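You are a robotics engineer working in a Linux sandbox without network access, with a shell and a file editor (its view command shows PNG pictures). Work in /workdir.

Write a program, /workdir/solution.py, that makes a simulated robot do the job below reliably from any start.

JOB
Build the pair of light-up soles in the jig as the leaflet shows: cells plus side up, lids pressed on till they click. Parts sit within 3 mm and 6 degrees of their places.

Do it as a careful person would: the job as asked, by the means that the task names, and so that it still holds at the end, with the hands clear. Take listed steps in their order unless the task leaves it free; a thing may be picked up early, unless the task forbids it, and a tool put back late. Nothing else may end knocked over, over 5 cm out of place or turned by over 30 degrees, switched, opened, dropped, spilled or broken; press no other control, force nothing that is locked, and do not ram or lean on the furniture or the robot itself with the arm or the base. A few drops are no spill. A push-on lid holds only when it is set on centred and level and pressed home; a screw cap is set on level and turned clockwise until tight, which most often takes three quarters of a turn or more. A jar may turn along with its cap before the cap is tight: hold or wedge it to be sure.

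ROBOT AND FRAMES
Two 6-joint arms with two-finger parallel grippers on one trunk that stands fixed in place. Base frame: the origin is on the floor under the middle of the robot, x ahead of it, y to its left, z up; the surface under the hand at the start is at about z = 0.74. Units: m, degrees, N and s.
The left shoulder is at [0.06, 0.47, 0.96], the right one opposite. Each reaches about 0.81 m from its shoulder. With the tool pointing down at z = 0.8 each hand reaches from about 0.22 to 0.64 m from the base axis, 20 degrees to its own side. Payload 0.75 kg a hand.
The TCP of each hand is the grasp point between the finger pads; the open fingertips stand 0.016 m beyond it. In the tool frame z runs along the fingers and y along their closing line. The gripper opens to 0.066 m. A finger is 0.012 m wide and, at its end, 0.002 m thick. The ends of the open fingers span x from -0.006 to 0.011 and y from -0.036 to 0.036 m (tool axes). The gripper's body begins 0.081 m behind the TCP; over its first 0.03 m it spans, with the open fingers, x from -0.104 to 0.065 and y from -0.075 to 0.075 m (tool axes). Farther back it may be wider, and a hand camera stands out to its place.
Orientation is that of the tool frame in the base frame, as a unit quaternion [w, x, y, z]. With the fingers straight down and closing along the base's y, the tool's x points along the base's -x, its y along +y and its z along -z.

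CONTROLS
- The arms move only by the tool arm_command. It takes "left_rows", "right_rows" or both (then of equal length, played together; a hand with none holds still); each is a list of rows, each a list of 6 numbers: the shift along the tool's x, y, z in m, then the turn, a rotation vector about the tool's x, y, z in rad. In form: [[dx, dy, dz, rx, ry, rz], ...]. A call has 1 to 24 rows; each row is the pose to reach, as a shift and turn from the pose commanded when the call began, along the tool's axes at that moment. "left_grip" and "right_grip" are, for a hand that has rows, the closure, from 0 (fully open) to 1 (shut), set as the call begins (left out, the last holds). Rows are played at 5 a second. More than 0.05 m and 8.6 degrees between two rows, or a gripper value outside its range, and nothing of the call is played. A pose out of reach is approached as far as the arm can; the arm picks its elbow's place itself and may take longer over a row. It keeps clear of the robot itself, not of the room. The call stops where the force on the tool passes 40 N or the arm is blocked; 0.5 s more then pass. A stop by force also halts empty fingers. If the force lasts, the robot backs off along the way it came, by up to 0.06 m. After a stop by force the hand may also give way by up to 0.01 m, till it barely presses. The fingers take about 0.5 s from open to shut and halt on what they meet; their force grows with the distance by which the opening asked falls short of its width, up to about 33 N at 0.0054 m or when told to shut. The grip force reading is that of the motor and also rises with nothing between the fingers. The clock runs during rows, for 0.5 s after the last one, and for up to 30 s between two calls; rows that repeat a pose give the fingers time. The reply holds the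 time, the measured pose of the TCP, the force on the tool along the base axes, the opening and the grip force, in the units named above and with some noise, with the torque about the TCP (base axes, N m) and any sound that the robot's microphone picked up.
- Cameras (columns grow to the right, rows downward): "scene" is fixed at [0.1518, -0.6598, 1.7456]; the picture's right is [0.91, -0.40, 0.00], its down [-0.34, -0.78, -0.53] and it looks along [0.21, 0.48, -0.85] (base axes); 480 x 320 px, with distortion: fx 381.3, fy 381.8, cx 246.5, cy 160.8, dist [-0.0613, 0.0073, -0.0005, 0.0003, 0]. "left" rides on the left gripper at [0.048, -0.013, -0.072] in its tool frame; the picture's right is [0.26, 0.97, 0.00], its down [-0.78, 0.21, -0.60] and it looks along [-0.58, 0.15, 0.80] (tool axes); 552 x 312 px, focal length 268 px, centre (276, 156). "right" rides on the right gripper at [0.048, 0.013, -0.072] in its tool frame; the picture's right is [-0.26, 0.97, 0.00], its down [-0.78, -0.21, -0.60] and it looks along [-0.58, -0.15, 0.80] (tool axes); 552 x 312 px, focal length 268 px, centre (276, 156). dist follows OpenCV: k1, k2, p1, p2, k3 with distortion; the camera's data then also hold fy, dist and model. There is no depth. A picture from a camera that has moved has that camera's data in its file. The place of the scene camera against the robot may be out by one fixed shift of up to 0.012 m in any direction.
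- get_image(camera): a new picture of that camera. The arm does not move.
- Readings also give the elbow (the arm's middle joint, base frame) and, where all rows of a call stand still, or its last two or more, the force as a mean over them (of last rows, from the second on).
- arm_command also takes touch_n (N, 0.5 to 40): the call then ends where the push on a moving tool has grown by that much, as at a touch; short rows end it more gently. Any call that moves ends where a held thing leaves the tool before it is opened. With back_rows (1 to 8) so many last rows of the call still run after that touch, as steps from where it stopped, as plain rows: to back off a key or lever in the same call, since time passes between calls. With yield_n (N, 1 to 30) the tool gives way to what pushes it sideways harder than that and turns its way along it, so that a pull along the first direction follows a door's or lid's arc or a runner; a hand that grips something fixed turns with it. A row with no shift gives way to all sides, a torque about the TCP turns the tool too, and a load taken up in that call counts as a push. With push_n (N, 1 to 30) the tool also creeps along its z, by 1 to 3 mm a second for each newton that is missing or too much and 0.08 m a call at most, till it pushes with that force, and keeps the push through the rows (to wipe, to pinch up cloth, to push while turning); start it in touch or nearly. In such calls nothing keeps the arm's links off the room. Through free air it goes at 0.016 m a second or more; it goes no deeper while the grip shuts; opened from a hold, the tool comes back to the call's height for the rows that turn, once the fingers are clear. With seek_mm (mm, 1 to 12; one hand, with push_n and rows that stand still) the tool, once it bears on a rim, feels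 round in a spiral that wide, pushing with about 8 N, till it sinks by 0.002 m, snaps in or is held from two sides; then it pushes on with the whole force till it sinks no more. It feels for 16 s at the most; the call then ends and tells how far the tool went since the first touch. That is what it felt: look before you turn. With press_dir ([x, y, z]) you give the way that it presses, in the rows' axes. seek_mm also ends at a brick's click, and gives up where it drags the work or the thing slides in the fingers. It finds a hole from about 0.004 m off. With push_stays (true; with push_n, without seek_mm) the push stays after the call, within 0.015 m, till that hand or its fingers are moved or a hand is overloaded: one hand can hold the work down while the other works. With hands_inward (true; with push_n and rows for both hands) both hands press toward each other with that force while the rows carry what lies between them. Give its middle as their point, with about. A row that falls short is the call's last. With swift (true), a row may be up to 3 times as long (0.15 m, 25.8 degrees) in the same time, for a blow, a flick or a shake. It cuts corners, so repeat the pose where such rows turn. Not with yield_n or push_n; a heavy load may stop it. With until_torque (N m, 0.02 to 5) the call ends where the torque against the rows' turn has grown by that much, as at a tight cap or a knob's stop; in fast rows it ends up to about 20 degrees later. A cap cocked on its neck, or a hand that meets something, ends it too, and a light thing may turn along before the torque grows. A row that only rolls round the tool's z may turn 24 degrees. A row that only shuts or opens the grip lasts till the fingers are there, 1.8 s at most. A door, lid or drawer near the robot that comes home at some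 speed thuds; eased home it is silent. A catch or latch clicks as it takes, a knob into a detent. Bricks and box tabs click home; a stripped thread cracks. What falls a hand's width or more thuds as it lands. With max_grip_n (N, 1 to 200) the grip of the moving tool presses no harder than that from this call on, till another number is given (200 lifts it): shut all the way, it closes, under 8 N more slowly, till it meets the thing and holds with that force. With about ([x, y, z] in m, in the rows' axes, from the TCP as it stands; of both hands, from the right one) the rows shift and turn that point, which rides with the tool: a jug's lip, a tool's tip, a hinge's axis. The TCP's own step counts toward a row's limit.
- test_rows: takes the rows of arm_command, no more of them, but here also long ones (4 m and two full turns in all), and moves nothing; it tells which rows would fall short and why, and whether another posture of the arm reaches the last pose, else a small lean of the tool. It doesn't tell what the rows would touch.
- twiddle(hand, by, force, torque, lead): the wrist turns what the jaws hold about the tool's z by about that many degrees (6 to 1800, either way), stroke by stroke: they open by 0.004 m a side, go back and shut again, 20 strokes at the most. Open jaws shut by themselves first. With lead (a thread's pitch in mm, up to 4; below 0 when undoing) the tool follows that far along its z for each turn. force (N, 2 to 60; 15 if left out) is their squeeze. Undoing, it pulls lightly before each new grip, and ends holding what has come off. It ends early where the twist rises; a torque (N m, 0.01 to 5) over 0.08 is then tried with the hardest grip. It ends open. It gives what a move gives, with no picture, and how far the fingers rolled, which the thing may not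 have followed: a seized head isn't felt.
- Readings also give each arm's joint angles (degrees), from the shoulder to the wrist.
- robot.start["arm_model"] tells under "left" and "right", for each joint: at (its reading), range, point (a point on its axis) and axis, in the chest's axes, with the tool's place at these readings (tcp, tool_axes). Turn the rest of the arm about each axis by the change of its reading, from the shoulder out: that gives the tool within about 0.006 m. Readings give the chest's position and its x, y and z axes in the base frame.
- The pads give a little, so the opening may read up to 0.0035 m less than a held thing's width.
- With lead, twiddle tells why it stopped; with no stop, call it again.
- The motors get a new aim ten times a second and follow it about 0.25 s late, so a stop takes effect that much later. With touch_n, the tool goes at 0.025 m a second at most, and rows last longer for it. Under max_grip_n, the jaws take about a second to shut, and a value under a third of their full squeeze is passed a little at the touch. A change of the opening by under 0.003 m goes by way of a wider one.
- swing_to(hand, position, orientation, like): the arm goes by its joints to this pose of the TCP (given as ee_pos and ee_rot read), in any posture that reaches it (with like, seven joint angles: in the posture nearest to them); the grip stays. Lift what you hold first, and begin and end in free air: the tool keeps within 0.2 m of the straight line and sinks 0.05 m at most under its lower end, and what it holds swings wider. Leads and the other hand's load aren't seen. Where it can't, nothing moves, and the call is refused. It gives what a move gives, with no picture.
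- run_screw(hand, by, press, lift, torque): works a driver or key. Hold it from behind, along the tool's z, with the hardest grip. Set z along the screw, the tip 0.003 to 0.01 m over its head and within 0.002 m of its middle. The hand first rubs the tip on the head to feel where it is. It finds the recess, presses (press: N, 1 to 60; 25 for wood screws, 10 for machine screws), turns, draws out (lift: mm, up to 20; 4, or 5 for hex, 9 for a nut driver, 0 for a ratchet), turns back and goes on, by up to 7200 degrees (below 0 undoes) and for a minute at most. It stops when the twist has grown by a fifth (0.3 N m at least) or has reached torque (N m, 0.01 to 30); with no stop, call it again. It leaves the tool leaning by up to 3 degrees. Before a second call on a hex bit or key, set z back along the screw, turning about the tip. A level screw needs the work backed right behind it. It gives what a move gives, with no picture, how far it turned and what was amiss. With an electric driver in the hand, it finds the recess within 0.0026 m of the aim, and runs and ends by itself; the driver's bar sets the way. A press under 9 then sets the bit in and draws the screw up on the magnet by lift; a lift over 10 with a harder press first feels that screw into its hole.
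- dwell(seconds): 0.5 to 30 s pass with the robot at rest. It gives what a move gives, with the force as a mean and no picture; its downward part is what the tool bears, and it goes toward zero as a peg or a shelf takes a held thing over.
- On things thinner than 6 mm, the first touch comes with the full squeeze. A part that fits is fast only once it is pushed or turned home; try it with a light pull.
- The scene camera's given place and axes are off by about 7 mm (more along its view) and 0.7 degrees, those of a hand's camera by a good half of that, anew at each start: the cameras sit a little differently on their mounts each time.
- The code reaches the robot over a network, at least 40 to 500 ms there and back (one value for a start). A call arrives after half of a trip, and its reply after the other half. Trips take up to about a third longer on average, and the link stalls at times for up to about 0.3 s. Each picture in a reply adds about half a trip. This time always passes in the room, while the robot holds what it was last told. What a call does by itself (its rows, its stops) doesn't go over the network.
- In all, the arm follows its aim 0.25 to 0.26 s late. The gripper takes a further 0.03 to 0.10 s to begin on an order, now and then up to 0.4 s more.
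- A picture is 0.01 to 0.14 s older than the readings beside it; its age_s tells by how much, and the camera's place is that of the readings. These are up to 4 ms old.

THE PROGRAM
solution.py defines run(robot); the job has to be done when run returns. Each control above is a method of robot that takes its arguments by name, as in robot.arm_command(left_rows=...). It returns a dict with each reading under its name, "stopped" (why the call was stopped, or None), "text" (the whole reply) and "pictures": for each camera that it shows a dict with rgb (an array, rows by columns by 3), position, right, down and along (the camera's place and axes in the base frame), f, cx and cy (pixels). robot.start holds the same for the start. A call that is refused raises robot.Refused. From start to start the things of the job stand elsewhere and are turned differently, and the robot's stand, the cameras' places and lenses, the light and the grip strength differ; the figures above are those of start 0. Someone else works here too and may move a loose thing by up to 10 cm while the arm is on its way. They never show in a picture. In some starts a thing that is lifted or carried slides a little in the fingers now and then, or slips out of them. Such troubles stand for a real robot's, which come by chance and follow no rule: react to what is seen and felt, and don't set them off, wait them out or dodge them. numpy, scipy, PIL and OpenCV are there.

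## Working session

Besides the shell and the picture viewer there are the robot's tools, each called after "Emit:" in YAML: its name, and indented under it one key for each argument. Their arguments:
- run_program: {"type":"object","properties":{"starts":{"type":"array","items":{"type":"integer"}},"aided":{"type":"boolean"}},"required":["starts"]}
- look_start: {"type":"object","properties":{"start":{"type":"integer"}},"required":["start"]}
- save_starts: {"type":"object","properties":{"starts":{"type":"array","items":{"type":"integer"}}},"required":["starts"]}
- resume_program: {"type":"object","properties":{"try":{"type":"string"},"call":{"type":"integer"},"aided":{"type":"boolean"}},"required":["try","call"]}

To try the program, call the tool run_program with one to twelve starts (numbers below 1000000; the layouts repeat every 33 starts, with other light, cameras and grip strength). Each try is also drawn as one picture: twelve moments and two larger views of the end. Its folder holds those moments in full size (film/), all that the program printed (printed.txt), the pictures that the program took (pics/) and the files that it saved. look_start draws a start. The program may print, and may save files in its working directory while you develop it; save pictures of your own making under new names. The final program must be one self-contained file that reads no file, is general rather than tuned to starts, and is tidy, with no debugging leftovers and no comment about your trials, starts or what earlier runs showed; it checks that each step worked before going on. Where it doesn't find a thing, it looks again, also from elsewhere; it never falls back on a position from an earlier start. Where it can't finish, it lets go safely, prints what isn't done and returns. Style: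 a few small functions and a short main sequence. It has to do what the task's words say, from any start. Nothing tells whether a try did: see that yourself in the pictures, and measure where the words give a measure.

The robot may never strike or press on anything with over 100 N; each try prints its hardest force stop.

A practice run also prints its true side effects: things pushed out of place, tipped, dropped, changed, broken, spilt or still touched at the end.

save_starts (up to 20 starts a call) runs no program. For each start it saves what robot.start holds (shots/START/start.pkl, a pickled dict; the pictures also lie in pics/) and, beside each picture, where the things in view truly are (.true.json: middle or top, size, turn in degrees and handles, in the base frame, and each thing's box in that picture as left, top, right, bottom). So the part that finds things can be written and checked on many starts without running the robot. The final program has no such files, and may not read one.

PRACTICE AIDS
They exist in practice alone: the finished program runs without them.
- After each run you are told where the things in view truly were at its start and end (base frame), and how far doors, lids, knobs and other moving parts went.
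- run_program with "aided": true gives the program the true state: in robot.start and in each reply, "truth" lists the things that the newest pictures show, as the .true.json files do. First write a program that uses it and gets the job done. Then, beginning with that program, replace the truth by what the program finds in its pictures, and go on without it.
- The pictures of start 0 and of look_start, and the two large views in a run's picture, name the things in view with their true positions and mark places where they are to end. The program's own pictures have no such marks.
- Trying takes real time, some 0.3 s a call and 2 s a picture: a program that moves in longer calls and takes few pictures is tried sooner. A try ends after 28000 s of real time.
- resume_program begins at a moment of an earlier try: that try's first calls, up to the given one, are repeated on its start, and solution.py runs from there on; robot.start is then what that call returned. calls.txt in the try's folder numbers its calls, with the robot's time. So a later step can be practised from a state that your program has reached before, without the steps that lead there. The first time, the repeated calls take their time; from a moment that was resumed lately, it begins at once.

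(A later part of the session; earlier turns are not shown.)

View /workdir/v/scenes0.png

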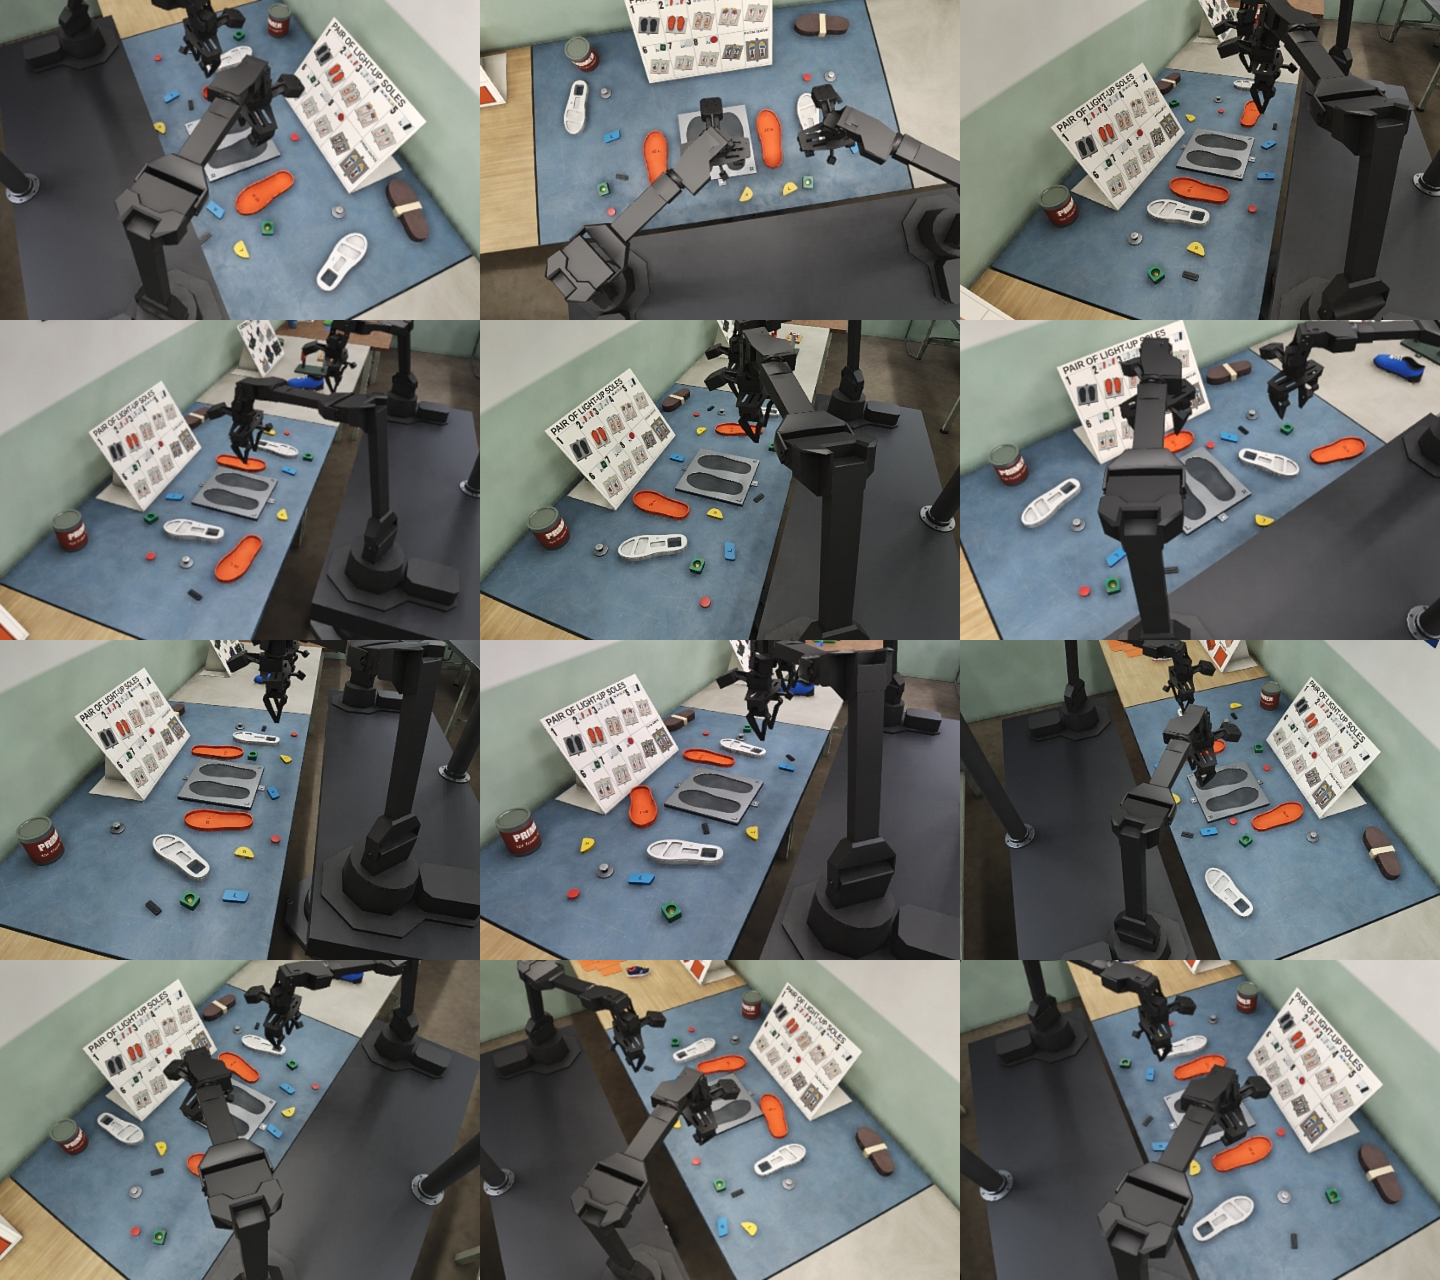

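View /workdir/v/s0.png

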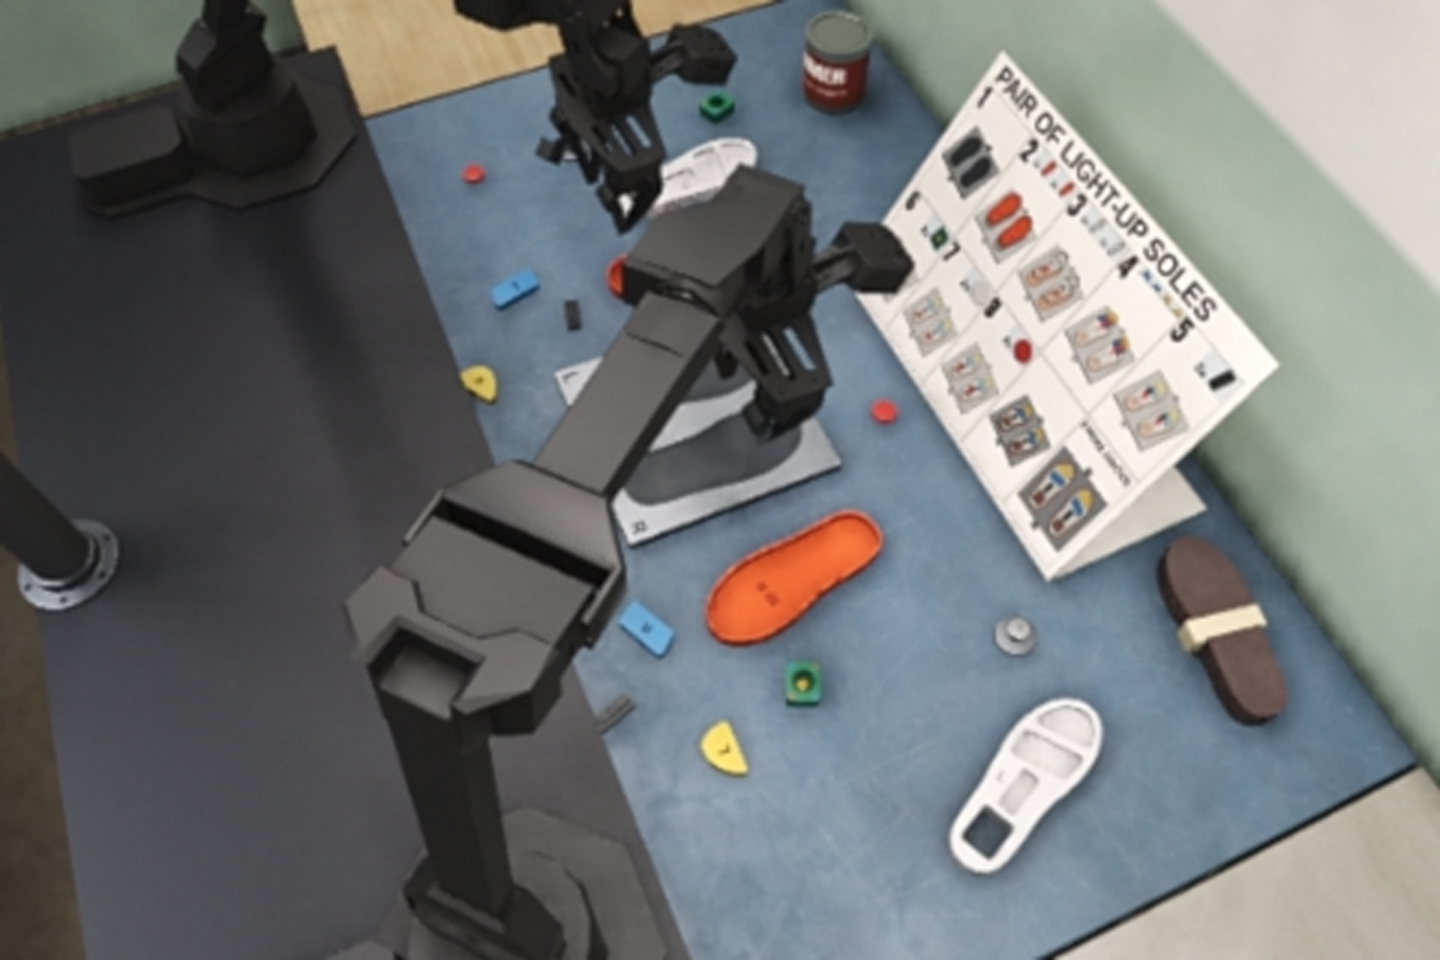

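```bash
cd /workdir && python3 -c "
import json,pickle,numpy as np
from collections import defaultdict
D=defaultdict(list)
for s in range(33):
    t=json.load(open(f'shots/{s}/pics/000_scene.true.json'))
    d=pickle.load(open(f'shots/{s}/start.pkl','rb'))
    print(s,len(t['things']),d['left_ee_pos'],d['right_ee_pos'],d['chest position'],d['chest axes'][0],d['pictures']['scene']['position'],d['pictures']['left']['f'],d['pictures']['right']['f'])
    for x in t['things']: D[x['name']].append((s,*x['centre'],x['yaw'],x['tilt'],*x['size'],*x['foot_top_z']))
for k,v in D.items():
    a=np.array(v);print(k,len(a));print('  min',a.min(0)[1:]);print('  max',a.max(0)[1:])
    print('   ',' '.join(f'{int(r[0])}:({r[1]:.2f},{r[2]:.2f},{r[4]:.0f})' for r in a))
"
```

```text
0 16 [0.3477, 0.0567, 1.009] [0.3678, -0.1973, 1.0209] [-0.0001, 0.0001, 0.96] [1.0, -0.0002, 0.0] [ 0.1518 -0.6598  1.7456] 267.7 267.7
1 16 [0.3267, 0.1336, 1.0224] [0.3248, -0.137, 0.9973] [-0.0, -0.0, 0.9598] [1.0, 0.0, 0.0] [0.1493 0.111  1.8689] 267.7 267.7
2 16 [0.2764, 0.0847, 1.0764] [0.3627, -0.2067, 1.0263] [0.0002, 0.0, 0.9601] [1.0, -0.0002, 0.0] [0.219  0.7286 1.4704] 267.7 267.7
3 16 [0.4492, 0.2916, 0.9909] [0.2807, -0.0674, 1.074] [0.0, -0.0001, 0.9602] [1.0, 0.0, 0.0] [0.1107 1.2128 1.6156] 267.7 267.7
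4 16 [0.2822, 0.0589, 1.0525] [0.4076, -0.2308, 0.9918] [0.0001, 0.0001, 0.9601] [1.0, 0.0, 0.0] [0.1615 0.6653 1.4696] 267.7 267.7
5 16 [0.3861, 0.246, 1.0613] [0.337, -0.1025, 0.9941] [-0.0, 0.0001, 0.9599] [1.0, 0.0, 0.0] [-0.1566  0.556   1.658 ] 267.7 267.7
6 16 [0.3165, 0.1566, 1.0445] [0.3259, -0.1346, 1.0254] [0.0001, 0.0, 0.9601] [1.0, -0.0002, 0.0] [0.225  0.9021 1.3868] 267.7 267.7
7 16 [0.333, 0.1149, 1.0037] [0.3353, -0.1083, 1.039] [0.0001, -0.0, 0.9599] [1.0, 0.0, 0.0] [0.0987 0.8883 1.3799] 267.7 267.7
8 16 [0.3895, 0.225, 1.0086] [0.3256, -0.1357, 1.0468] [0.0001, 0.0001, 0.9599] [1.0, -0.0002, 0.0] [ 0.0809 -0.8603  1.8709] 267.7 267.7
9 16 [0.3673, 0.1972, 0.9907] [0.3373, -0.1021, 1.0272] [-0.0002, 0.0, 0.96] [1.0, 0.0, 0.0] [0.0452 0.5458 1.6845] 267.7 267.7
10 16 [0.2791, 0.072, 1.0468] [0.3364, -0.2476, 1.041] [-0.0002, -0.0002, 0.96] [1.0, -0.0002, 0.0] [ 0.1216 -0.8172  1.8976] 267.7 267.7
11 16 [0.3298, 0.1251, 0.9944] [0.3748, -0.1827, 0.9765] [-0.0001, -0.0, 0.9601] [1.0, -0.0002, 0.0] [ 0.1617 -0.5577  1.708 ] 267.7 267.7
12 16 [0.3215, 0.1453, 1.0161] [0.3206, -0.1472, 1.0277] [0.0, 0.0, 0.96] [1.0, -0.0002, 0.0] [0.0334 1.1808 1.5776] 267.7 267.7
13 15 [0.3375, 0.1023, 1.0489] [0.3454, -0.2349, 1.0164] [-0.0001, 0.0001, 0.9601] [1.0, -0.0002, 0.0] [ 0.1303 -0.8459  1.3908] 267.7 267.7
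14 16 [0.3335, 0.1151, 1.0293] [0.3539, -0.2201, 1.0076] [0.0, 0.0, 0.9601] [1.0, -0.0002, 0.0] [ 0.0532 -0.8395  1.4056] 267.7 267.7
15 16 [0.2835, 0.0538, 1.0448] [0.3452, -0.2356, 1.0336] [0.0, 0.0001, 0.9601] [1.0, -0.0002, 0.0] [ 0.141  -0.8469  1.5538] 267.7 267.7
16 16 [0.2867, 0.0333, 1.041] [0.358, -0.2143, 1.0195] [0.0, -0.0, 0.9601] [1.0, -0.0002, 0.0] [-0.415   0.7038  1.736 ] 267.7 267.7
17 16 [0.3436, 0.0791, 0.9917] [0.3561, -0.2177, 1.0642] [-0.0001, -0.0001, 0.9599] [1.0, -0.0002, 0.0] [0.1739 0.8972 1.8943] 267.7 267.7
18 16 [0.2714, 0.101, 1.0615] [0.3598, -0.2114, 1.0467] [-0.0001, 0.0001, 0.9599] [1.0, -0.0002, 0.0] [0.1281 0.7829 1.42  ] 267.7 267.7
19 16 [0.3392, 0.0967, 1.0225] [0.3528, -0.2236, 1.0714] [-0.0001, -0.0, 0.9601] [1.0, -0.0002, 0.0] [ 0.2566 -0.7671  1.4203] 267.7 267.7
20 16 [0.3315, 0.1206, 0.9966] [0.3591, -0.2115, 0.9995] [-0.0002, -0.0001, 0.96] [1.0, -0.0002, 0.0] [0.0656 0.9166 1.4813] 267.7 267.7
21 16 [0.278, 0.0749, 1.052] [0.3733, -0.276, 1.0474] [0.0, 0.0, 0.96] [1.0, 0.0, 0.0] [ 0.1558 -0.6625  1.6966] 267.7 267.7
22 16 [0.3105, 0.1696, 1.0573] [0.3397, -0.0934, 1.0076] [-0.0001, -0.0001, 0.9599] [1.0, 0.0, 0.0] [ 0.2111 -0.4193  1.6872] 267.7 267.7
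23 16 [0.2802, 0.0689, 1.0548] [0.3028, -0.1824, 1.079] [-0.0001, -0.0, 0.9601] [1.0, -0.0002, 0.0] [0.0157 0.7086 1.9357] 267.7 267.7
24 16 [0.3233, 0.1425, 1.0421] [0.3283, -0.128, 1.0343] [-0.0001, -0.0, 0.9601] [1.0, -0.0002, 0.0] [-0.1206 -0.5786  1.9278] 267.7 267.7
25 16 [0.3205, 0.1491, 1.0576] [0.3877, -0.1514, 0.9785] [0.0001, 0.0, 0.96] [1.0, -0.0002, 0.0] [-0.0321 -1.3937  1.7316] 267.7 267.7
26 16 [0.2786, 0.0762, 1.0465] [0.406, -0.3146, 0.9895] [-0.0001, 0.0, 0.9598] [1.0, -0.0002, 0.0] [-0.3964  1.028   2.0706] 267.7 267.7
27 16 [0.3413, 0.0899, 1.0225] [0.4137, -0.2808, 1.0549] [0.0001, -0.0, 0.96] [1.0, -0.0002, 0.0] [0.1449 0.7237 1.4814] 267.7 267.7
28 16 [0.3472, 0.2319, 1.0648] [0.3472, -0.0566, 1.0065] [-0.0001, -0.0001, 0.9599] [1.0, -0.0002, 0.0] [-0.2607 -0.4686  1.9496] 267.7 267.7
29 16 [0.3196, 0.1504, 1.0294] [0.3656, -0.201, 1.0152] [0.0, 0.0, 0.9598] [1.0, -0.0002, 0.0] [0.1709 0.924  1.4482] 267.7 267.7
30 14 [0.3371, 0.1034, 1.0238] [0.3465, -0.2798, 1.0634] [0.0, -0.0, 0.9599] [1.0, 0.0, 0.0] [-0.0584 -0.7836  1.8803] 267.7 267.7
31 16 [0.3371, 0.102, 0.986] [0.3185, -0.1523, 1.0342] [0.0001, 0.0, 0.96] [1.0, 0.0, 0.0] [0.1774 0.7683 1.5241] 267.7 267.7
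32 16 [0.3444, 0.0735, 0.9744] [0.3489, -0.2297, 1.0519] [0.0001, 0.0002, 0.9599] [1.0, -0.0002, 0.0] [0.1472 0.8035 1.3792] 267.7 267.7
left outsole 33
  min [ 2.47e-01  1.03e-01  7.47e-01 -1.77e+02  0.00e+00  7.80e-02  1.94e-01
  1.40e-02  7.40e-01  7.54e-01]
  max [6.66e-01 4.57e-01 7.47e-01 1.79e+02 0.00e+00 7.80e-02 1.94e-01 1.40e-02
 7.40e-01 7.54e-01]
    0:(0.47,0.18,-90) 1:(0.41,0.32,-90) 2:(0.44,0.12,-91) 3:(0.41,0.46,-10) 4:(0.56,0.12,-93) 5:(0.62,0.10,179) 6:(0.45,0.26,-79) 7:(0.66,0.21,39) 8:(0.47,0.25,-89) 9:(0.35,0.24,-70) 10:(0.63,0.20,-103) 11:(0.49,0.21,-93) 12:(0.53,0.26,92) 13:(0.56,0.14,107) 14:(0.47,0.18,89) 15:(0.49,0.11,-88) 16:(0.50,0.21,-96) 17:(0.46,0.22,-90) 18:(0.46,0.20,-94) 19:(0.67,0.13,1) 20:(0.47,0.24,-98) 21:(0.53,0.21,47) 22:(0.64,0.34,-177) 23:(0.49,0.16,-91) 24:(0.39,0.26,-88) 25:(0.51,0.26,-90) 26:(0.41,0.16,-89) 27:(0.51,0.17,-88) 28:(0.45,0.35,-120) 29:(0.25,0.33,-11) 30:(0.40,0.26,-108) 31:(0.57,0.25,-101) 32:(0.56,0.16,-91)
left midsole 33
  min [ 3.20e-01 -5.87e-01  7.49e-01 -1.57e+02  0.00e+00  7.10e-02  1.87e-01
  1.80e-02  7.40e-01  7.58e-01]
  max [ 6.76e-01 -1.06e-01  7.49e-01  1.41e+02  0.00e+00  7.10e-02  1.87e-01
  1.80e-02  7.40e-01  7.58e-01]
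    0:(0.50,-0.49,-65) 1:(0.46,-0.19,-90) 2:(0.40,-0.59,-82) 3:(0.49,-0.14,84) 4:(0.41,-0.52,-82) 5:(0.38,-0.11,121) 6:(0.44,-0.23,-91) 7:(0.51,-0.22,-99) 8:(0.34,-0.35,20) 9:(0.51,-0.30,-79) 10:(0.60,-0.28,-88) 11:(0.32,-0.31,-83) 12:(0.46,-0.20,-92) 13:(0.48,-0.37,-72) 14:(0.50,-0.27,-88) 15:(0.60,-0.45,-152) 16:(0.54,-0.36,-93) 17:(0.68,-0.22,92) 18:(0.54,-0.28,-84) 19:(0.54,-0.28,-95) 20:(0.47,-0.24,-113) 21:(0.64,-0.38,-11) 22:(0.52,-0.12,-83) 23:(0.43,-0.46,-63) 24:(0.36,-0.22,88) 25:(0.49,-0.23,-93) 26:(0.48,-0.31,-157) 27:(0.36,-0.48,141) 28:(0.38,-0.20,-94) 29:(0.56,-0.23,99) 30:(0.48,-0.29,-95) 31:(0.43,-0.22,-88) 32:(0.43,-0.35,-87)
left ball cushion 32
  min [ 2.31e-01 -1.65e-01  7.44e-01 -1.78e+02  0.00e+00  5.30e-02  3.60e-02
  9.00e-03  7.40e-01  7.49e-01]
  max [7.19e-01 4.88e-01 7.44e-01 1.79e+02 0.00e+00 5.30e-02 3.60e-02 9.00e-03
 7.40e-01 7.49e-01]
    0:(0.27,0.22,-178) 1:(0.51,0.46,-90) 2:(0.25,-0.00,1) 3:(0.72,0.28,-178) 4:(0.31,0.21,-83) 5:(0.38,0.42,87) 6:(0.34,0.49,175) 7:(0.50,0.45,-173) 9:(0.32,-0.17,-24) 10:(0.43,0.21,178) 11:(0.32,0.26,51) 12:(0.68,0.27,-127) 13:(0.40,0.44,81) 14:(0.25,0.10,58) 15:(0.29,0.07,41) 16:(0.34,0.46,129) 17:(0.26,0.18,82) 18:(0.26,0.26,-31) 19:(0.32,0.13,51) 20:(0.29,0.27,32) 21:(0.25,0.21,179) 22:(0.30,0.19,-51) 23:(0.33,0.17,-91) 24:(0.23,0.02,-22) 25:(0.32,0.14,145) 26:(0.26,0.08,49) 27:(0.32,0.18,-51) 28:(0.27,0.31,58) 29:(0.35,0.46,106) 30:(0.23,0.36,-77) 31:(0.40,-0.08,90) 32:(0.33,0.14,52)
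left toe cushion 32
  min [ 2.29e-01 -4.76e-01  7.44e-01 -1.76e+02  0.00e+00  4.90e-02  3.50e-02
  9.00e-03  7.40e-01  7.49e-01]
  max [7.35e-01 2.02e-01 7.44e-01 1.62e+02 0.00e+00 4.90e-02 3.50e-02 9.00e-03
 7.40e-01 7.49e-01]
    0:(0.27,-0.36,76) 1:(0.26,-0.08,-85) 2:(0.60,-0.26,119) 3:(0.55,-0.26,161) 4:(0.60,-0.30,-118) 5:(0.23,0.05,20) 6:(0.30,-0.11,110) 7:(0.32,0.20,-83) 8:(0.30,0.05,-117) 9:(0.26,-0.07,44) 10:(0.40,-0.43,-89) 11:(0.31,-0.14,-130) 12:(0.29,-0.28,59) 13:(0.31,-0.46,162) 14:(0.25,-0.08,-12) 15:(0.60,-0.12,90) 16:(0.30,-0.31,98) 17:(0.44,-0.29,100) 18:(0.24,0.03,-26) 19:(0.73,-0.27,8) 20:(0.23,0.00,97) 21:(0.26,-0.14,143) 22:(0.32,-0.21,-176) 23:(0.30,-0.15,-97) 24:(0.40,-0.33,29) 25:(0.30,0.03,-132) 26:(0.36,-0.48,-87) 27:(0.33,0.07,39) 28:(0.23,-0.16,-124) 29:(0.38,-0.29,-115) 31:(0.29,-0.19,110) 32:(0.37,-0.46,47)
shank 63
  min [ 1.96e-01 -5.30e-01  7.44e-01 -1.64e+02  0.00e+00  1.60e-02  4.00e-02
  9.00e-03  7.40e-01  7.49e-01]
  max [6.73e-01 6.34e-01 7.44e-01 1.67e+02 0.00e+00 1.60e-02 4.00e-02 9.00e-03
 7.40e-01 7.49e-01]
    0:(0.32,0.16,167) 0:(0.20,-0.29,109) 1:(0.37,0.44,162) 1:(0.53,-0.30,-68) 2:(0.38,0.39,90) 2:(0.26,-0.29,0) 3:(0.47,0.62,-106) 3:(0.57,-0.32,-151) 4:(0.28,-0.01,-26) 4:(0.62,-0.49,-15) 5:(0.26,0.33,-30) 5:(0.54,-0.14,92) 6:(0.51,0.56,-117) 6:(0.43,-0.33,1) 7:(0.44,0.23,-144) 7:(0.34,-0.23,47) 8:(0.67,0.40,3) 8:(0.29,-0.11,54) 9:(0.50,0.35,141) 9:(0.60,-0.39,-163) 10:(0.38,0.32,37) 10:(0.42,-0.31,89) 11:(0.24,0.08,121) 11:(0.47,-0.45,152) 12:(0.29,0.18,-10) 12:(0.30,-0.02,-79) 13:(0.28,-0.21,44) 14:(0.25,0.31,36) 14:(0.31,-0.48,157) 15:(0.27,-0.17,66) 15:(0.35,-0.53,-164) 16:(0.38,0.38,-12) 16:(0.55,-0.53,42) 17:(0.54,0.49,109) 17:(0.24,0.09,-62) 18:(0.28,0.11,19) 18:(0.28,-0.20,103) 19:(0.55,0.19,-164) 19:(0.39,-0.31,15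) 20:(0.57,0.48,45) 21:(0.26,-0.00,-154) 21:(0.26,-0.24,66) 22:(0.63,0.63,119) 22:(0.30,-0.28,59) 23:(0.32,0.29,-148) 23:(0.66,-0.33,51) 24:(0.35,0.51,-41) 24:(0.42,-0.42,-47) 25:(0.39,0.39,2) 25:(0.33,-0.08,114) 26:(0.58,0.17,167) 26:(0.26,-0.24,-76) 27:(0.33,0.37,-117) 27:(0.67,-0.29,1) 28:(0.59,0.32,151) 28:(0.27,-0.08,-16) 29:(0.37,0.58,26) 29:(0.39,-0.21,-32) 30:(0.39,0.37,143) 31:(0.31,0.13,155) 31:(0.32,-0.01,167) 32:(0.38,0.24,48) 32:(0.28,-0.09,-45)
heel light 66
  min [ 2.45e-01 -4.88e-01  7.48e-01 -1.78e+02  0.00e+00  3.10e-02  3.70e-02
  1.70e-02  7.40e-01  7.57e-01]
  max [7.33e-01 6.11e-01 7.48e-01 1.78e+02 0.00e+00 3.10e-02 3.70e-02 1.70e-02
 7.40e-01 7.57e-01]
    0:(0.59,0.40,-67) 0:(0.36,-0.33,-26) 1:(0.34,0.50,100) 1:(0.27,-0.14,79) 2:(0.46,0.42,57) 2:(0.70,-0.34,-37) 3:(0.73,0.40,-19) 3:(0.36,-0.12,-89) 4:(0.37,0.28,-178) 4:(0.29,-0.28,-81) 5:(0.31,0.46,-111) 5:(0.45,-0.26,12) 6:(0.43,0.52,74) 6:(0.42,-0.10,-177) 7:(0.39,0.51,59) 7:(0.56,-0.39,-165) 8:(0.68,0.18,-17) 8:(0.46,-0.20,112) 9:(0.36,0.50,-155) 9:(0.36,-0.28,-108) 10:(0.52,0.40,155) 10:(0.39,-0.27,175) 11:(0.25,0.34,-122) 11:(0.63,-0.39,-10) 12:(0.53,0.57,-163) 12:(0.49,-0.38,-141) 13:(0.34,0.18,-3) 13:(0.55,-0.49,43) 14:(0.30,0.48,-49) 14:(0.38,-0.39,101) 15:(0.68,0.26,48) 15:(0.24,-0.31,-1) 16:(0.66,0.12,37) 16:(0.70,-0.30,-92) 17:(0.34,0.43,3) 17:(0.36,-0.47,-9) 18:(0.53,0.43,141) 18:(0.35,-0.28,168) 19:(0.31,0.27,-1) 19:(0.41,-0.41,-102) 20:(0.35,0.56,-59) 20:(0.70,-0.36,-100) 21:(0.27,0.45,-39) 21:(0.26,-0.38,67) 22:(0.66,0.56,178) 22:(0.68,-0.14,-61) 23:(0.30,0.05,-155) 23:(0.29,-0.26,-93) 24:(0.57,0.33,94) 24:(0.52,-0.25,102) 25:(0.36,0.21,-163) 25:(0.35,-0.23,-42) 26:(0.68,0.38,-78) 26:(0.36,-0.19,-173) 27:(0.62,0.42,142) 27:(0.50,-0.41,113) 28:(0.54,0.61,-85) 28:(0.53,-0.18,82) 29:(0.46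,0.49,-122) 29:(0.49,-0.41,-61) 30:(0.61,0.40,11) 30:(0.52,-0.45,50) 31:(0.54,0.50,-29) 31:(0.39,-0.44,-82) 32:(0.68,0.38,-125) 32:(0.51,-0.48,146)
coin cell 55
  min [ 4.00e-01 -4.72e-01  7.58e-01 -1.27e+02  0.00e+00  2.00e-02  2.00e-02
  3.00e-03  7.56e-01  7.59e-01]
  max [ 7.49e-01  5.25e-01  7.58e-01 -5.20e+01  0.00e+00  2.00e-02  2.00e-02
  3.00e-03  7.56e-01  7.59e-01]
    0:(0.40,0.41,-89) 0:(0.57,-0.37,-127) 1:(0.67,0.47,-70) 1:(0.61,-0.29,-85) 2:(0.56,0.33,-103) 3:(0.55,0.53,-96) 3:(0.69,-0.17,-55) 4:(0.65,0.32,-93) 5:(0.52,0.45,-110) 5:(0.57,-0.21,-93) 6:(0.71,0.35,-95) 6:(0.53,-0.33,-52) 7:(0.59,0.47,-95) 7:(0.55,-0.31,-95) 8:(0.62,0.37,-89) 8:(0.67,-0.26,-83) 9:(0.51,0.44,-97) 9:(0.65,-0.33,-81) 10:(0.75,0.30,-90) 10:(0.58,-0.36,-106) 11:(0.51,-0.33,-63) 12:(0.71,0.40,-110) 12:(0.57,-0.31,-118) 13:(0.66,0.34,-82) 13:(0.62,-0.45,-100) 14:(0.55,-0.40,-91) 15:(0.40,-0.40,-82) 16:(0.53,0.38,-101) 16:(0.47,-0.47,-55) 17:(0.43,0.47,-53) 17:(0.46,-0.38,-57) 18:(0.62,0.29,-108) 18:(0.45,-0.39,-122) 19:(0.62,0.36,-120) 19:(0.63,-0.40,-86) 20:(0.65,0.41,-94) 20:(0.64,-0.31,-81) 21:(0.53,-0.44,-66) 22:(0.63,-0.21,-71) 23:(0.64,0.38,-65) 23:(0.53,-0.32,-75) 24:(0.60,0.41,-58) 24:(0.54,-0.36,-92) 25:(0.47,-0.36,-110) 26:(0.63,-0.39,-116) 27:(0.55,0.41,-66) 27:(0.57,-0.37,-55) 28:(0.63,-0.25,-102) 29:(0.64,0.40,-89) 29:(0.56,-0.34,-121) 30:(0.62,-0.24,-119) 31:(0.63,0.46,-97) 31:(0.54,-0.30,-69) 32:(0.59,0.41,-95) 32:(0.63,-0.45,-65)
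right outsole 33
  min [ 2.84e-01 -5.22e-01  7.47e-01 -1.80e+02  0.00e+00  7.80e-02  1.94e-01
  1.40e-02  7.40e-01  7.54e-01]
  max [6.82e-01 5.60e-02 7.47e-01 1.78e+02 0.00e+00 7.80e-02 1.94e-01 1.40e-02
 7.40e-01 7.54e-01]
    0:(0.40,-0.23,101) 1:(0.42,-0.05,-93) 2:(0.36,-0.35,178) 3:(0.58,0.01,93) 4:(0.45,-0.36,-77) 5:(0.28,-0.32,164) 6:(0.56,-0.10,96) 7:(0.60,-0.12,-91) 8:(0.60,-0.15,-86) 9:(0.53,-0.15,-100) 10:(0.68,-0.11,-18) 11:(0.46,-0.16,-92) 12:(0.51,-0.10,-91) 13:(0.49,-0.22,-94) 14:(0.43,-0.16,-89) 15:(0.46,-0.26,-86) 16:(0.51,-0.22,-93) 17:(0.43,-0.16,-98) 18:(0.47,-0.16,-96) 19:(0.48,-0.16,-96) 20:(0.62,0.06,-179) 21:(0.46,-0.28,54) 22:(0.41,-0.01,-87) 23:(0.49,-0.23,-96) 24:(0.60,-0.09,-16) 25:(0.52,-0.11,-87) 26:(0.54,-0.52,-71) 27:(0.52,-0.24,59) 28:(0.45,-0.08,-86) 29:(0.52,-0.10,-104) 30:(0.47,-0.17,-92) 31:(0.65,-0.05,-180) 32:(0.56,-0.20,-75)
right midsole 33
  min [ 3.09e-01  2.15e-01  7.49e-01 -1.74e+02  0.00e+00  7.10e-02  1.86e-01
  1.80e-02  7.40e-01  7.58e-01]
  max [7.08e-01 5.70e-01 7.49e-01 1.76e+02 0.00e+00 7.10e-02 1.86e-01 1.80e-02
 7.40e-01 7.58e-01]
    0:(0.51,0.30,-84) 1:(0.63,0.57,77) 2:(0.47,0.22,-88) 3:(0.58,0.41,-82) 4:(0.51,0.26,-63) 5:(0.63,0.48,13) 6:(0.50,0.41,-119) 7:(0.45,0.34,-74) 8:(0.48,0.42,-174) 9:(0.71,0.30,93) 10:(0.57,0.32,-85) 11:(0.47,0.32,-95) 12:(0.58,0.41,-91) 13:(0.48,0.28,-97) 14:(0.69,0.40,176) 15:(0.46,0.22,-98) 16:(0.32,0.21,-19) 17:(0.43,0.33,-97) 18:(0.45,0.34,-91) 19:(0.43,0.47,156) 20:(0.41,0.41,-91) 21:(0.31,0.33,-96) 22:(0.38,0.33,86) 23:(0.50,0.26,-95) 24:(0.43,0.39,-78) 25:(0.53,0.37,-82) 26:(0.42,0.29,-114) 27:(0.49,0.28,-90) 28:(0.38,0.57,-143) 29:(0.47,0.33,-78) 30:(0.34,0.48,75) 31:(0.50,0.37,-87) 32:(0.39,0.33,-99)
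right ball cushion 33
  min [ 2.46e-01 -3.99e-01  7.44e-01 -1.71e+02  0.00e+00  5.30e-02  3.60e-02
  9.00e-03  7.40e-01  7.49e-01]
  max [6.71e-01 1.40e-01 7.44e-01 1.79e+02 0.00e+00 5.30e-02 3.60e-02 9.00e-03
 7.40e-01 7.49e-01]
    0:(0.25,-0.22,128) 1:(0.36,-0.31,-150) 2:(0.26,-0.17,67) 3:(0.40,-0.01,178) 4:(0.61,-0.12,9) 5:(0.54,-0.08,48) 6:(0.32,0.09,-49) 7:(0.33,-0.16,-170) 8:(0.36,-0.12,2) 9:(0.27,0.02,2) 10:(0.33,-0.39,80) 11:(0.25,-0.03,-11) 12:(0.29,-0.13,-129) 13:(0.30,-0.01,-40) 14:(0.28,-0.25,-157) 15:(0.27,-0.23,17) 16:(0.37,-0.40,-6) 17:(0.25,-0.28,161) 18:(0.61,-0.05,-156) 19:(0.30,-0.03,-171) 20:(0.50,-0.39,22) 21:(0.61,-0.19,-155) 22:(0.67,0.14,73) 23:(0.32,-0.33,179) 24:(0.48,-0.11,20) 25:(0.39,-0.32,140) 26:(0.30,-0.33,95) 27:(0.36,-0.18,88) 28:(0.27,0.00,72) 29:(0.28,-0.09,78) 30:(0.32,-0.35,169) 31:(0.29,-0.10,49) 32:(0.34,-0.23,-50)
right toe cushion 33
  min [ 1.95e-01 -7.10e-02  7.44e-01 -1.76e+02  0.00e+00  4.90e-02  3.50e-02
  9.00e-03  7.40e-01  7.49e-01]
  max [6.99e-01 5.74e-01 7.44e-01 1.80e+02 0.00e+00 4.90e-02 3.50e-02 9.00e-03
 7.40e-01 7.49e-01]
    0:(0.20,0.11,-46) 1:(0.26,0.06,157) 2:(0.38,0.32,-176) 3:(0.35,0.24,-52) 4:(0.39,0.09,-169) 5:(0.53,0.28,154) 6:(0.35,0.36,-170) 7:(0.69,0.41,136) 8:(0.70,0.46,15) 9:(0.54,0.28,166) 10:(0.36,0.02,86) 11:(0.40,0.43,135) 12:(0.43,0.41,31) 13:(0.31,0.33,154) 14:(0.32,0.26,-33) 15:(0.26,0.17,134) 16:(0.29,0.01,2) 17:(0.26,0.44,-68) 18:(0.30,0.19,-151) 19:(0.34,0.20,172) 20:(0.27,0.38,-77) 21:(0.37,0.42,-48) 22:(0.43,0.57,-45) 23:(0.45,0.38,-115) 24:(0.59,0.22,117) 25:(0.32,0.36,170) 26:(0.28,-0.07,163) 27:(0.33,0.27,180) 28:(0.26,0.51,-103) 29:(0.24,0.04,166) 30:(0.24,0.25,99) 31:(0.28,0.34,95) 32:(0.52,0.46,-127)
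cell lid 63
  min [ 2.38e-01 -5.09e-01  7.45e-01 -1.78e+02  0.00e+00  2.60e-02  2.60e-02
  1.00e-02  7.40e-01  7.49e-01]
  max [7.11e-01 5.74e-01 7.45e-01 1.78e+02 0.00e+00 2.60e-02 2.60e-02 1.00e-02
 7.40e-01 7.49e-01]
    0:(0.28,0.41,-20) 0:(0.57,-0.10,-63) 1:(0.27,0.48,-72) 1:(0.61,-0.21,-169) 2:(0.27,0.15,160) 2:(0.49,-0.34,171) 3:(0.65,0.54,83) 3:(0.49,-0.28,145) 4:(0.32,0.36,-105) 4:(0.66,-0.42,80) 5:(0.34,0.52,-41) 5:(0.54,-0.01,-150) 6:(0.28,0.29,85) 6:(0.30,-0.30,75) 7:(0.61,0.55,127) 7:(0.69,-0.29,123) 8:(0.67,0.07,11) 8:(0.45,-0.11,136) 9:(0.43,0.52,-13) 9:(0.24,-0.23,-53) 10:(0.62,0.45,166) 10:(0.36,-0.15,113) 11:(0.61,-0.14,93) 12:(0.40,0.34,153) 12:(0.67,-0.21,-32) 13:(0.68,0.23,169) 13:(0.63,-0.18,88) 14:(0.56,0.30,82) 14:(0.58,-0.02,-154) 15:(0.27,0.26,-54) 15:(0.42,-0.51,115) 16:(0.43,0.42,165) 16:(0.41,-0.33,124) 17:(0.60,0.48,114) 17:(0.69,-0.40,35) 18:(0.38,0.45,-76) 18:(0.28,-0.31,96) 19:(0.61,0.43,78) 19:(0.52,-0.40,50) 20:(0.46,0.55,134) 20:(0.62,-0.16,178) 21:(0.32,0.13,-83) 21:(0.36,-0.43,-160) 22:(0.59,0.57,8) 22:(0.52,-0.30,99) 23:(0.31,0.23,125) 23:(0.67,-0.19,-81) 24:(0.29,0.40,161) 24:(0.58,-0.25,-76) 25:(0.64,0.27,-178) 25:(0.29,-0.31,-171) 26:(0.56,0.28,134) 27:(0.71,0.34,74) 27:(0.64,-0.47,144) 28:(0.25,0.43,176) 28:(0.59,-0.04,-78) 29:(0.59,0.55,-160) 30:(0.57,0.29,63) 30:(0.69,-0.31,167) 31:(0.32,0.43,88) 31:(0.69,-0.28,157) 32:(0.54,0.34,-12) 32:(0.29,-0.15,-29)
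cell rest 14
  min [ 4.00e-01 -4.70e-01  7.48e-01 -1.21e+02  0.00e+00  4.00e-02  4.00e-02
  1.60e-02  7.40e-01  7.56e-01]
  max [ 6.42e-01  3.73e-01  7.48e-01 -6.30e+01  0.00e+00  4.00e-02  4.00e-02
  1.60e-02  7.40e-01  7.56e-01]
    2:(0.53,-0.43,-93) 4:(0.56,-0.47,-65) 8:(0.62,0.37,-89) 11:(0.51,-0.33,-63) 14:(0.47,0.30,-70) 15:(0.40,-0.40,-82) 20:(0.64,-0.31,-81) 21:(0.53,-0.44,-66) 22:(0.63,-0.21,-71) 25:(0.47,-0.36,-110) 26:(0.63,-0.39,-116) 28:(0.63,-0.25,-102) 29:(0.56,-0.34,-121) 30:(0.62,-0.24,-119)
sole leaflet 2
  min [ 7.350e-01 -5.100e-02  8.730e-01 -9.200e+01  0.000e+00  4.200e-01
  1.930e-01  2.650e-01  7.400e-01  1.005e+00]
  max [ 7.500e-01 -3.700e-02  8.730e-01 -9.200e+01  0.000e+00  4.200e-01
  1.930e-01  2.650e-01  7.400e-01  1.005e+00]
    11:(0.75,-0.04,-92) 26:(0.73,-0.05,-92)
```

Emit:
look_start:
  start: 1

```text
time: 0.0
left_ee_pos: [0.3267, 0.1336, 1.0224]
left_ee_rot: [-0.005, 0.002, 1.0, 0.006]
left_wrist_force: [-0.1, 0.2, -0.3]
left_wrist_torque: [-0.01, -0.06, -0.02]
left_gripper_width: 0.0659
left_grasp_force: 0.1
left_joint angles: [51.6, 14.5, 0.0, 78.0, 0.0, 88.4, 51.3]
left_elbow: [0.1431, 0.3681, 1.2353]
right_ee_pos: [0.3248, -0.137, 0.9973]
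right_ee_rot: [-0.005, -0.002, 1.0, -0.006]
right_wrist_force: [-0.5, 0.4, -0.2]
right_wrist_torque: [-0.01, 0.0, 0.01]
right_gripper_width: 0.0662
right_grasp_force: 0.1
right_joint angles: [51.5, 14.2, 0.0, 83.4, 0.0, 83.4, 51.2]
right_elbow: [0.1425, -0.366, 1.2339]
chest position: [-0.0, -0.0, 0.9598]
chest axes: [[1.0, 0.0, 0.0], [0.0, 1.0, 0.0], [0.0, 0.0, 1.0]]
pictures: runs/003_start1/pics/000_scene.png, runs/003_start1/pics/000_right.png, runs/003_start1/pics/000_left.png
```

```bash
cd /workdir && python3 -c "
import cv2,numpy as np
for k in range(4):
    ims=[]
    for i in range(8*k,8*k+8):
        ims+= [cv2.imread(f'shots/{i}/pics/000_{c}.png') for c in ('right','left')]
    m=np.vstack([np.hstack(ims[4*r:4*r+4]) for r in range(4)])
    cv2.imwrite(f'v/hands{k}.png',m)
im=cv2.imread('runs/003_start1/pics/000_scene.png');cv2.imwrite('v/s0.png',cv2.resize(im,None,fx=3,fy=3,interpolation=cv2.INTER_CUBIC))
"
```

```text
(no output)
```

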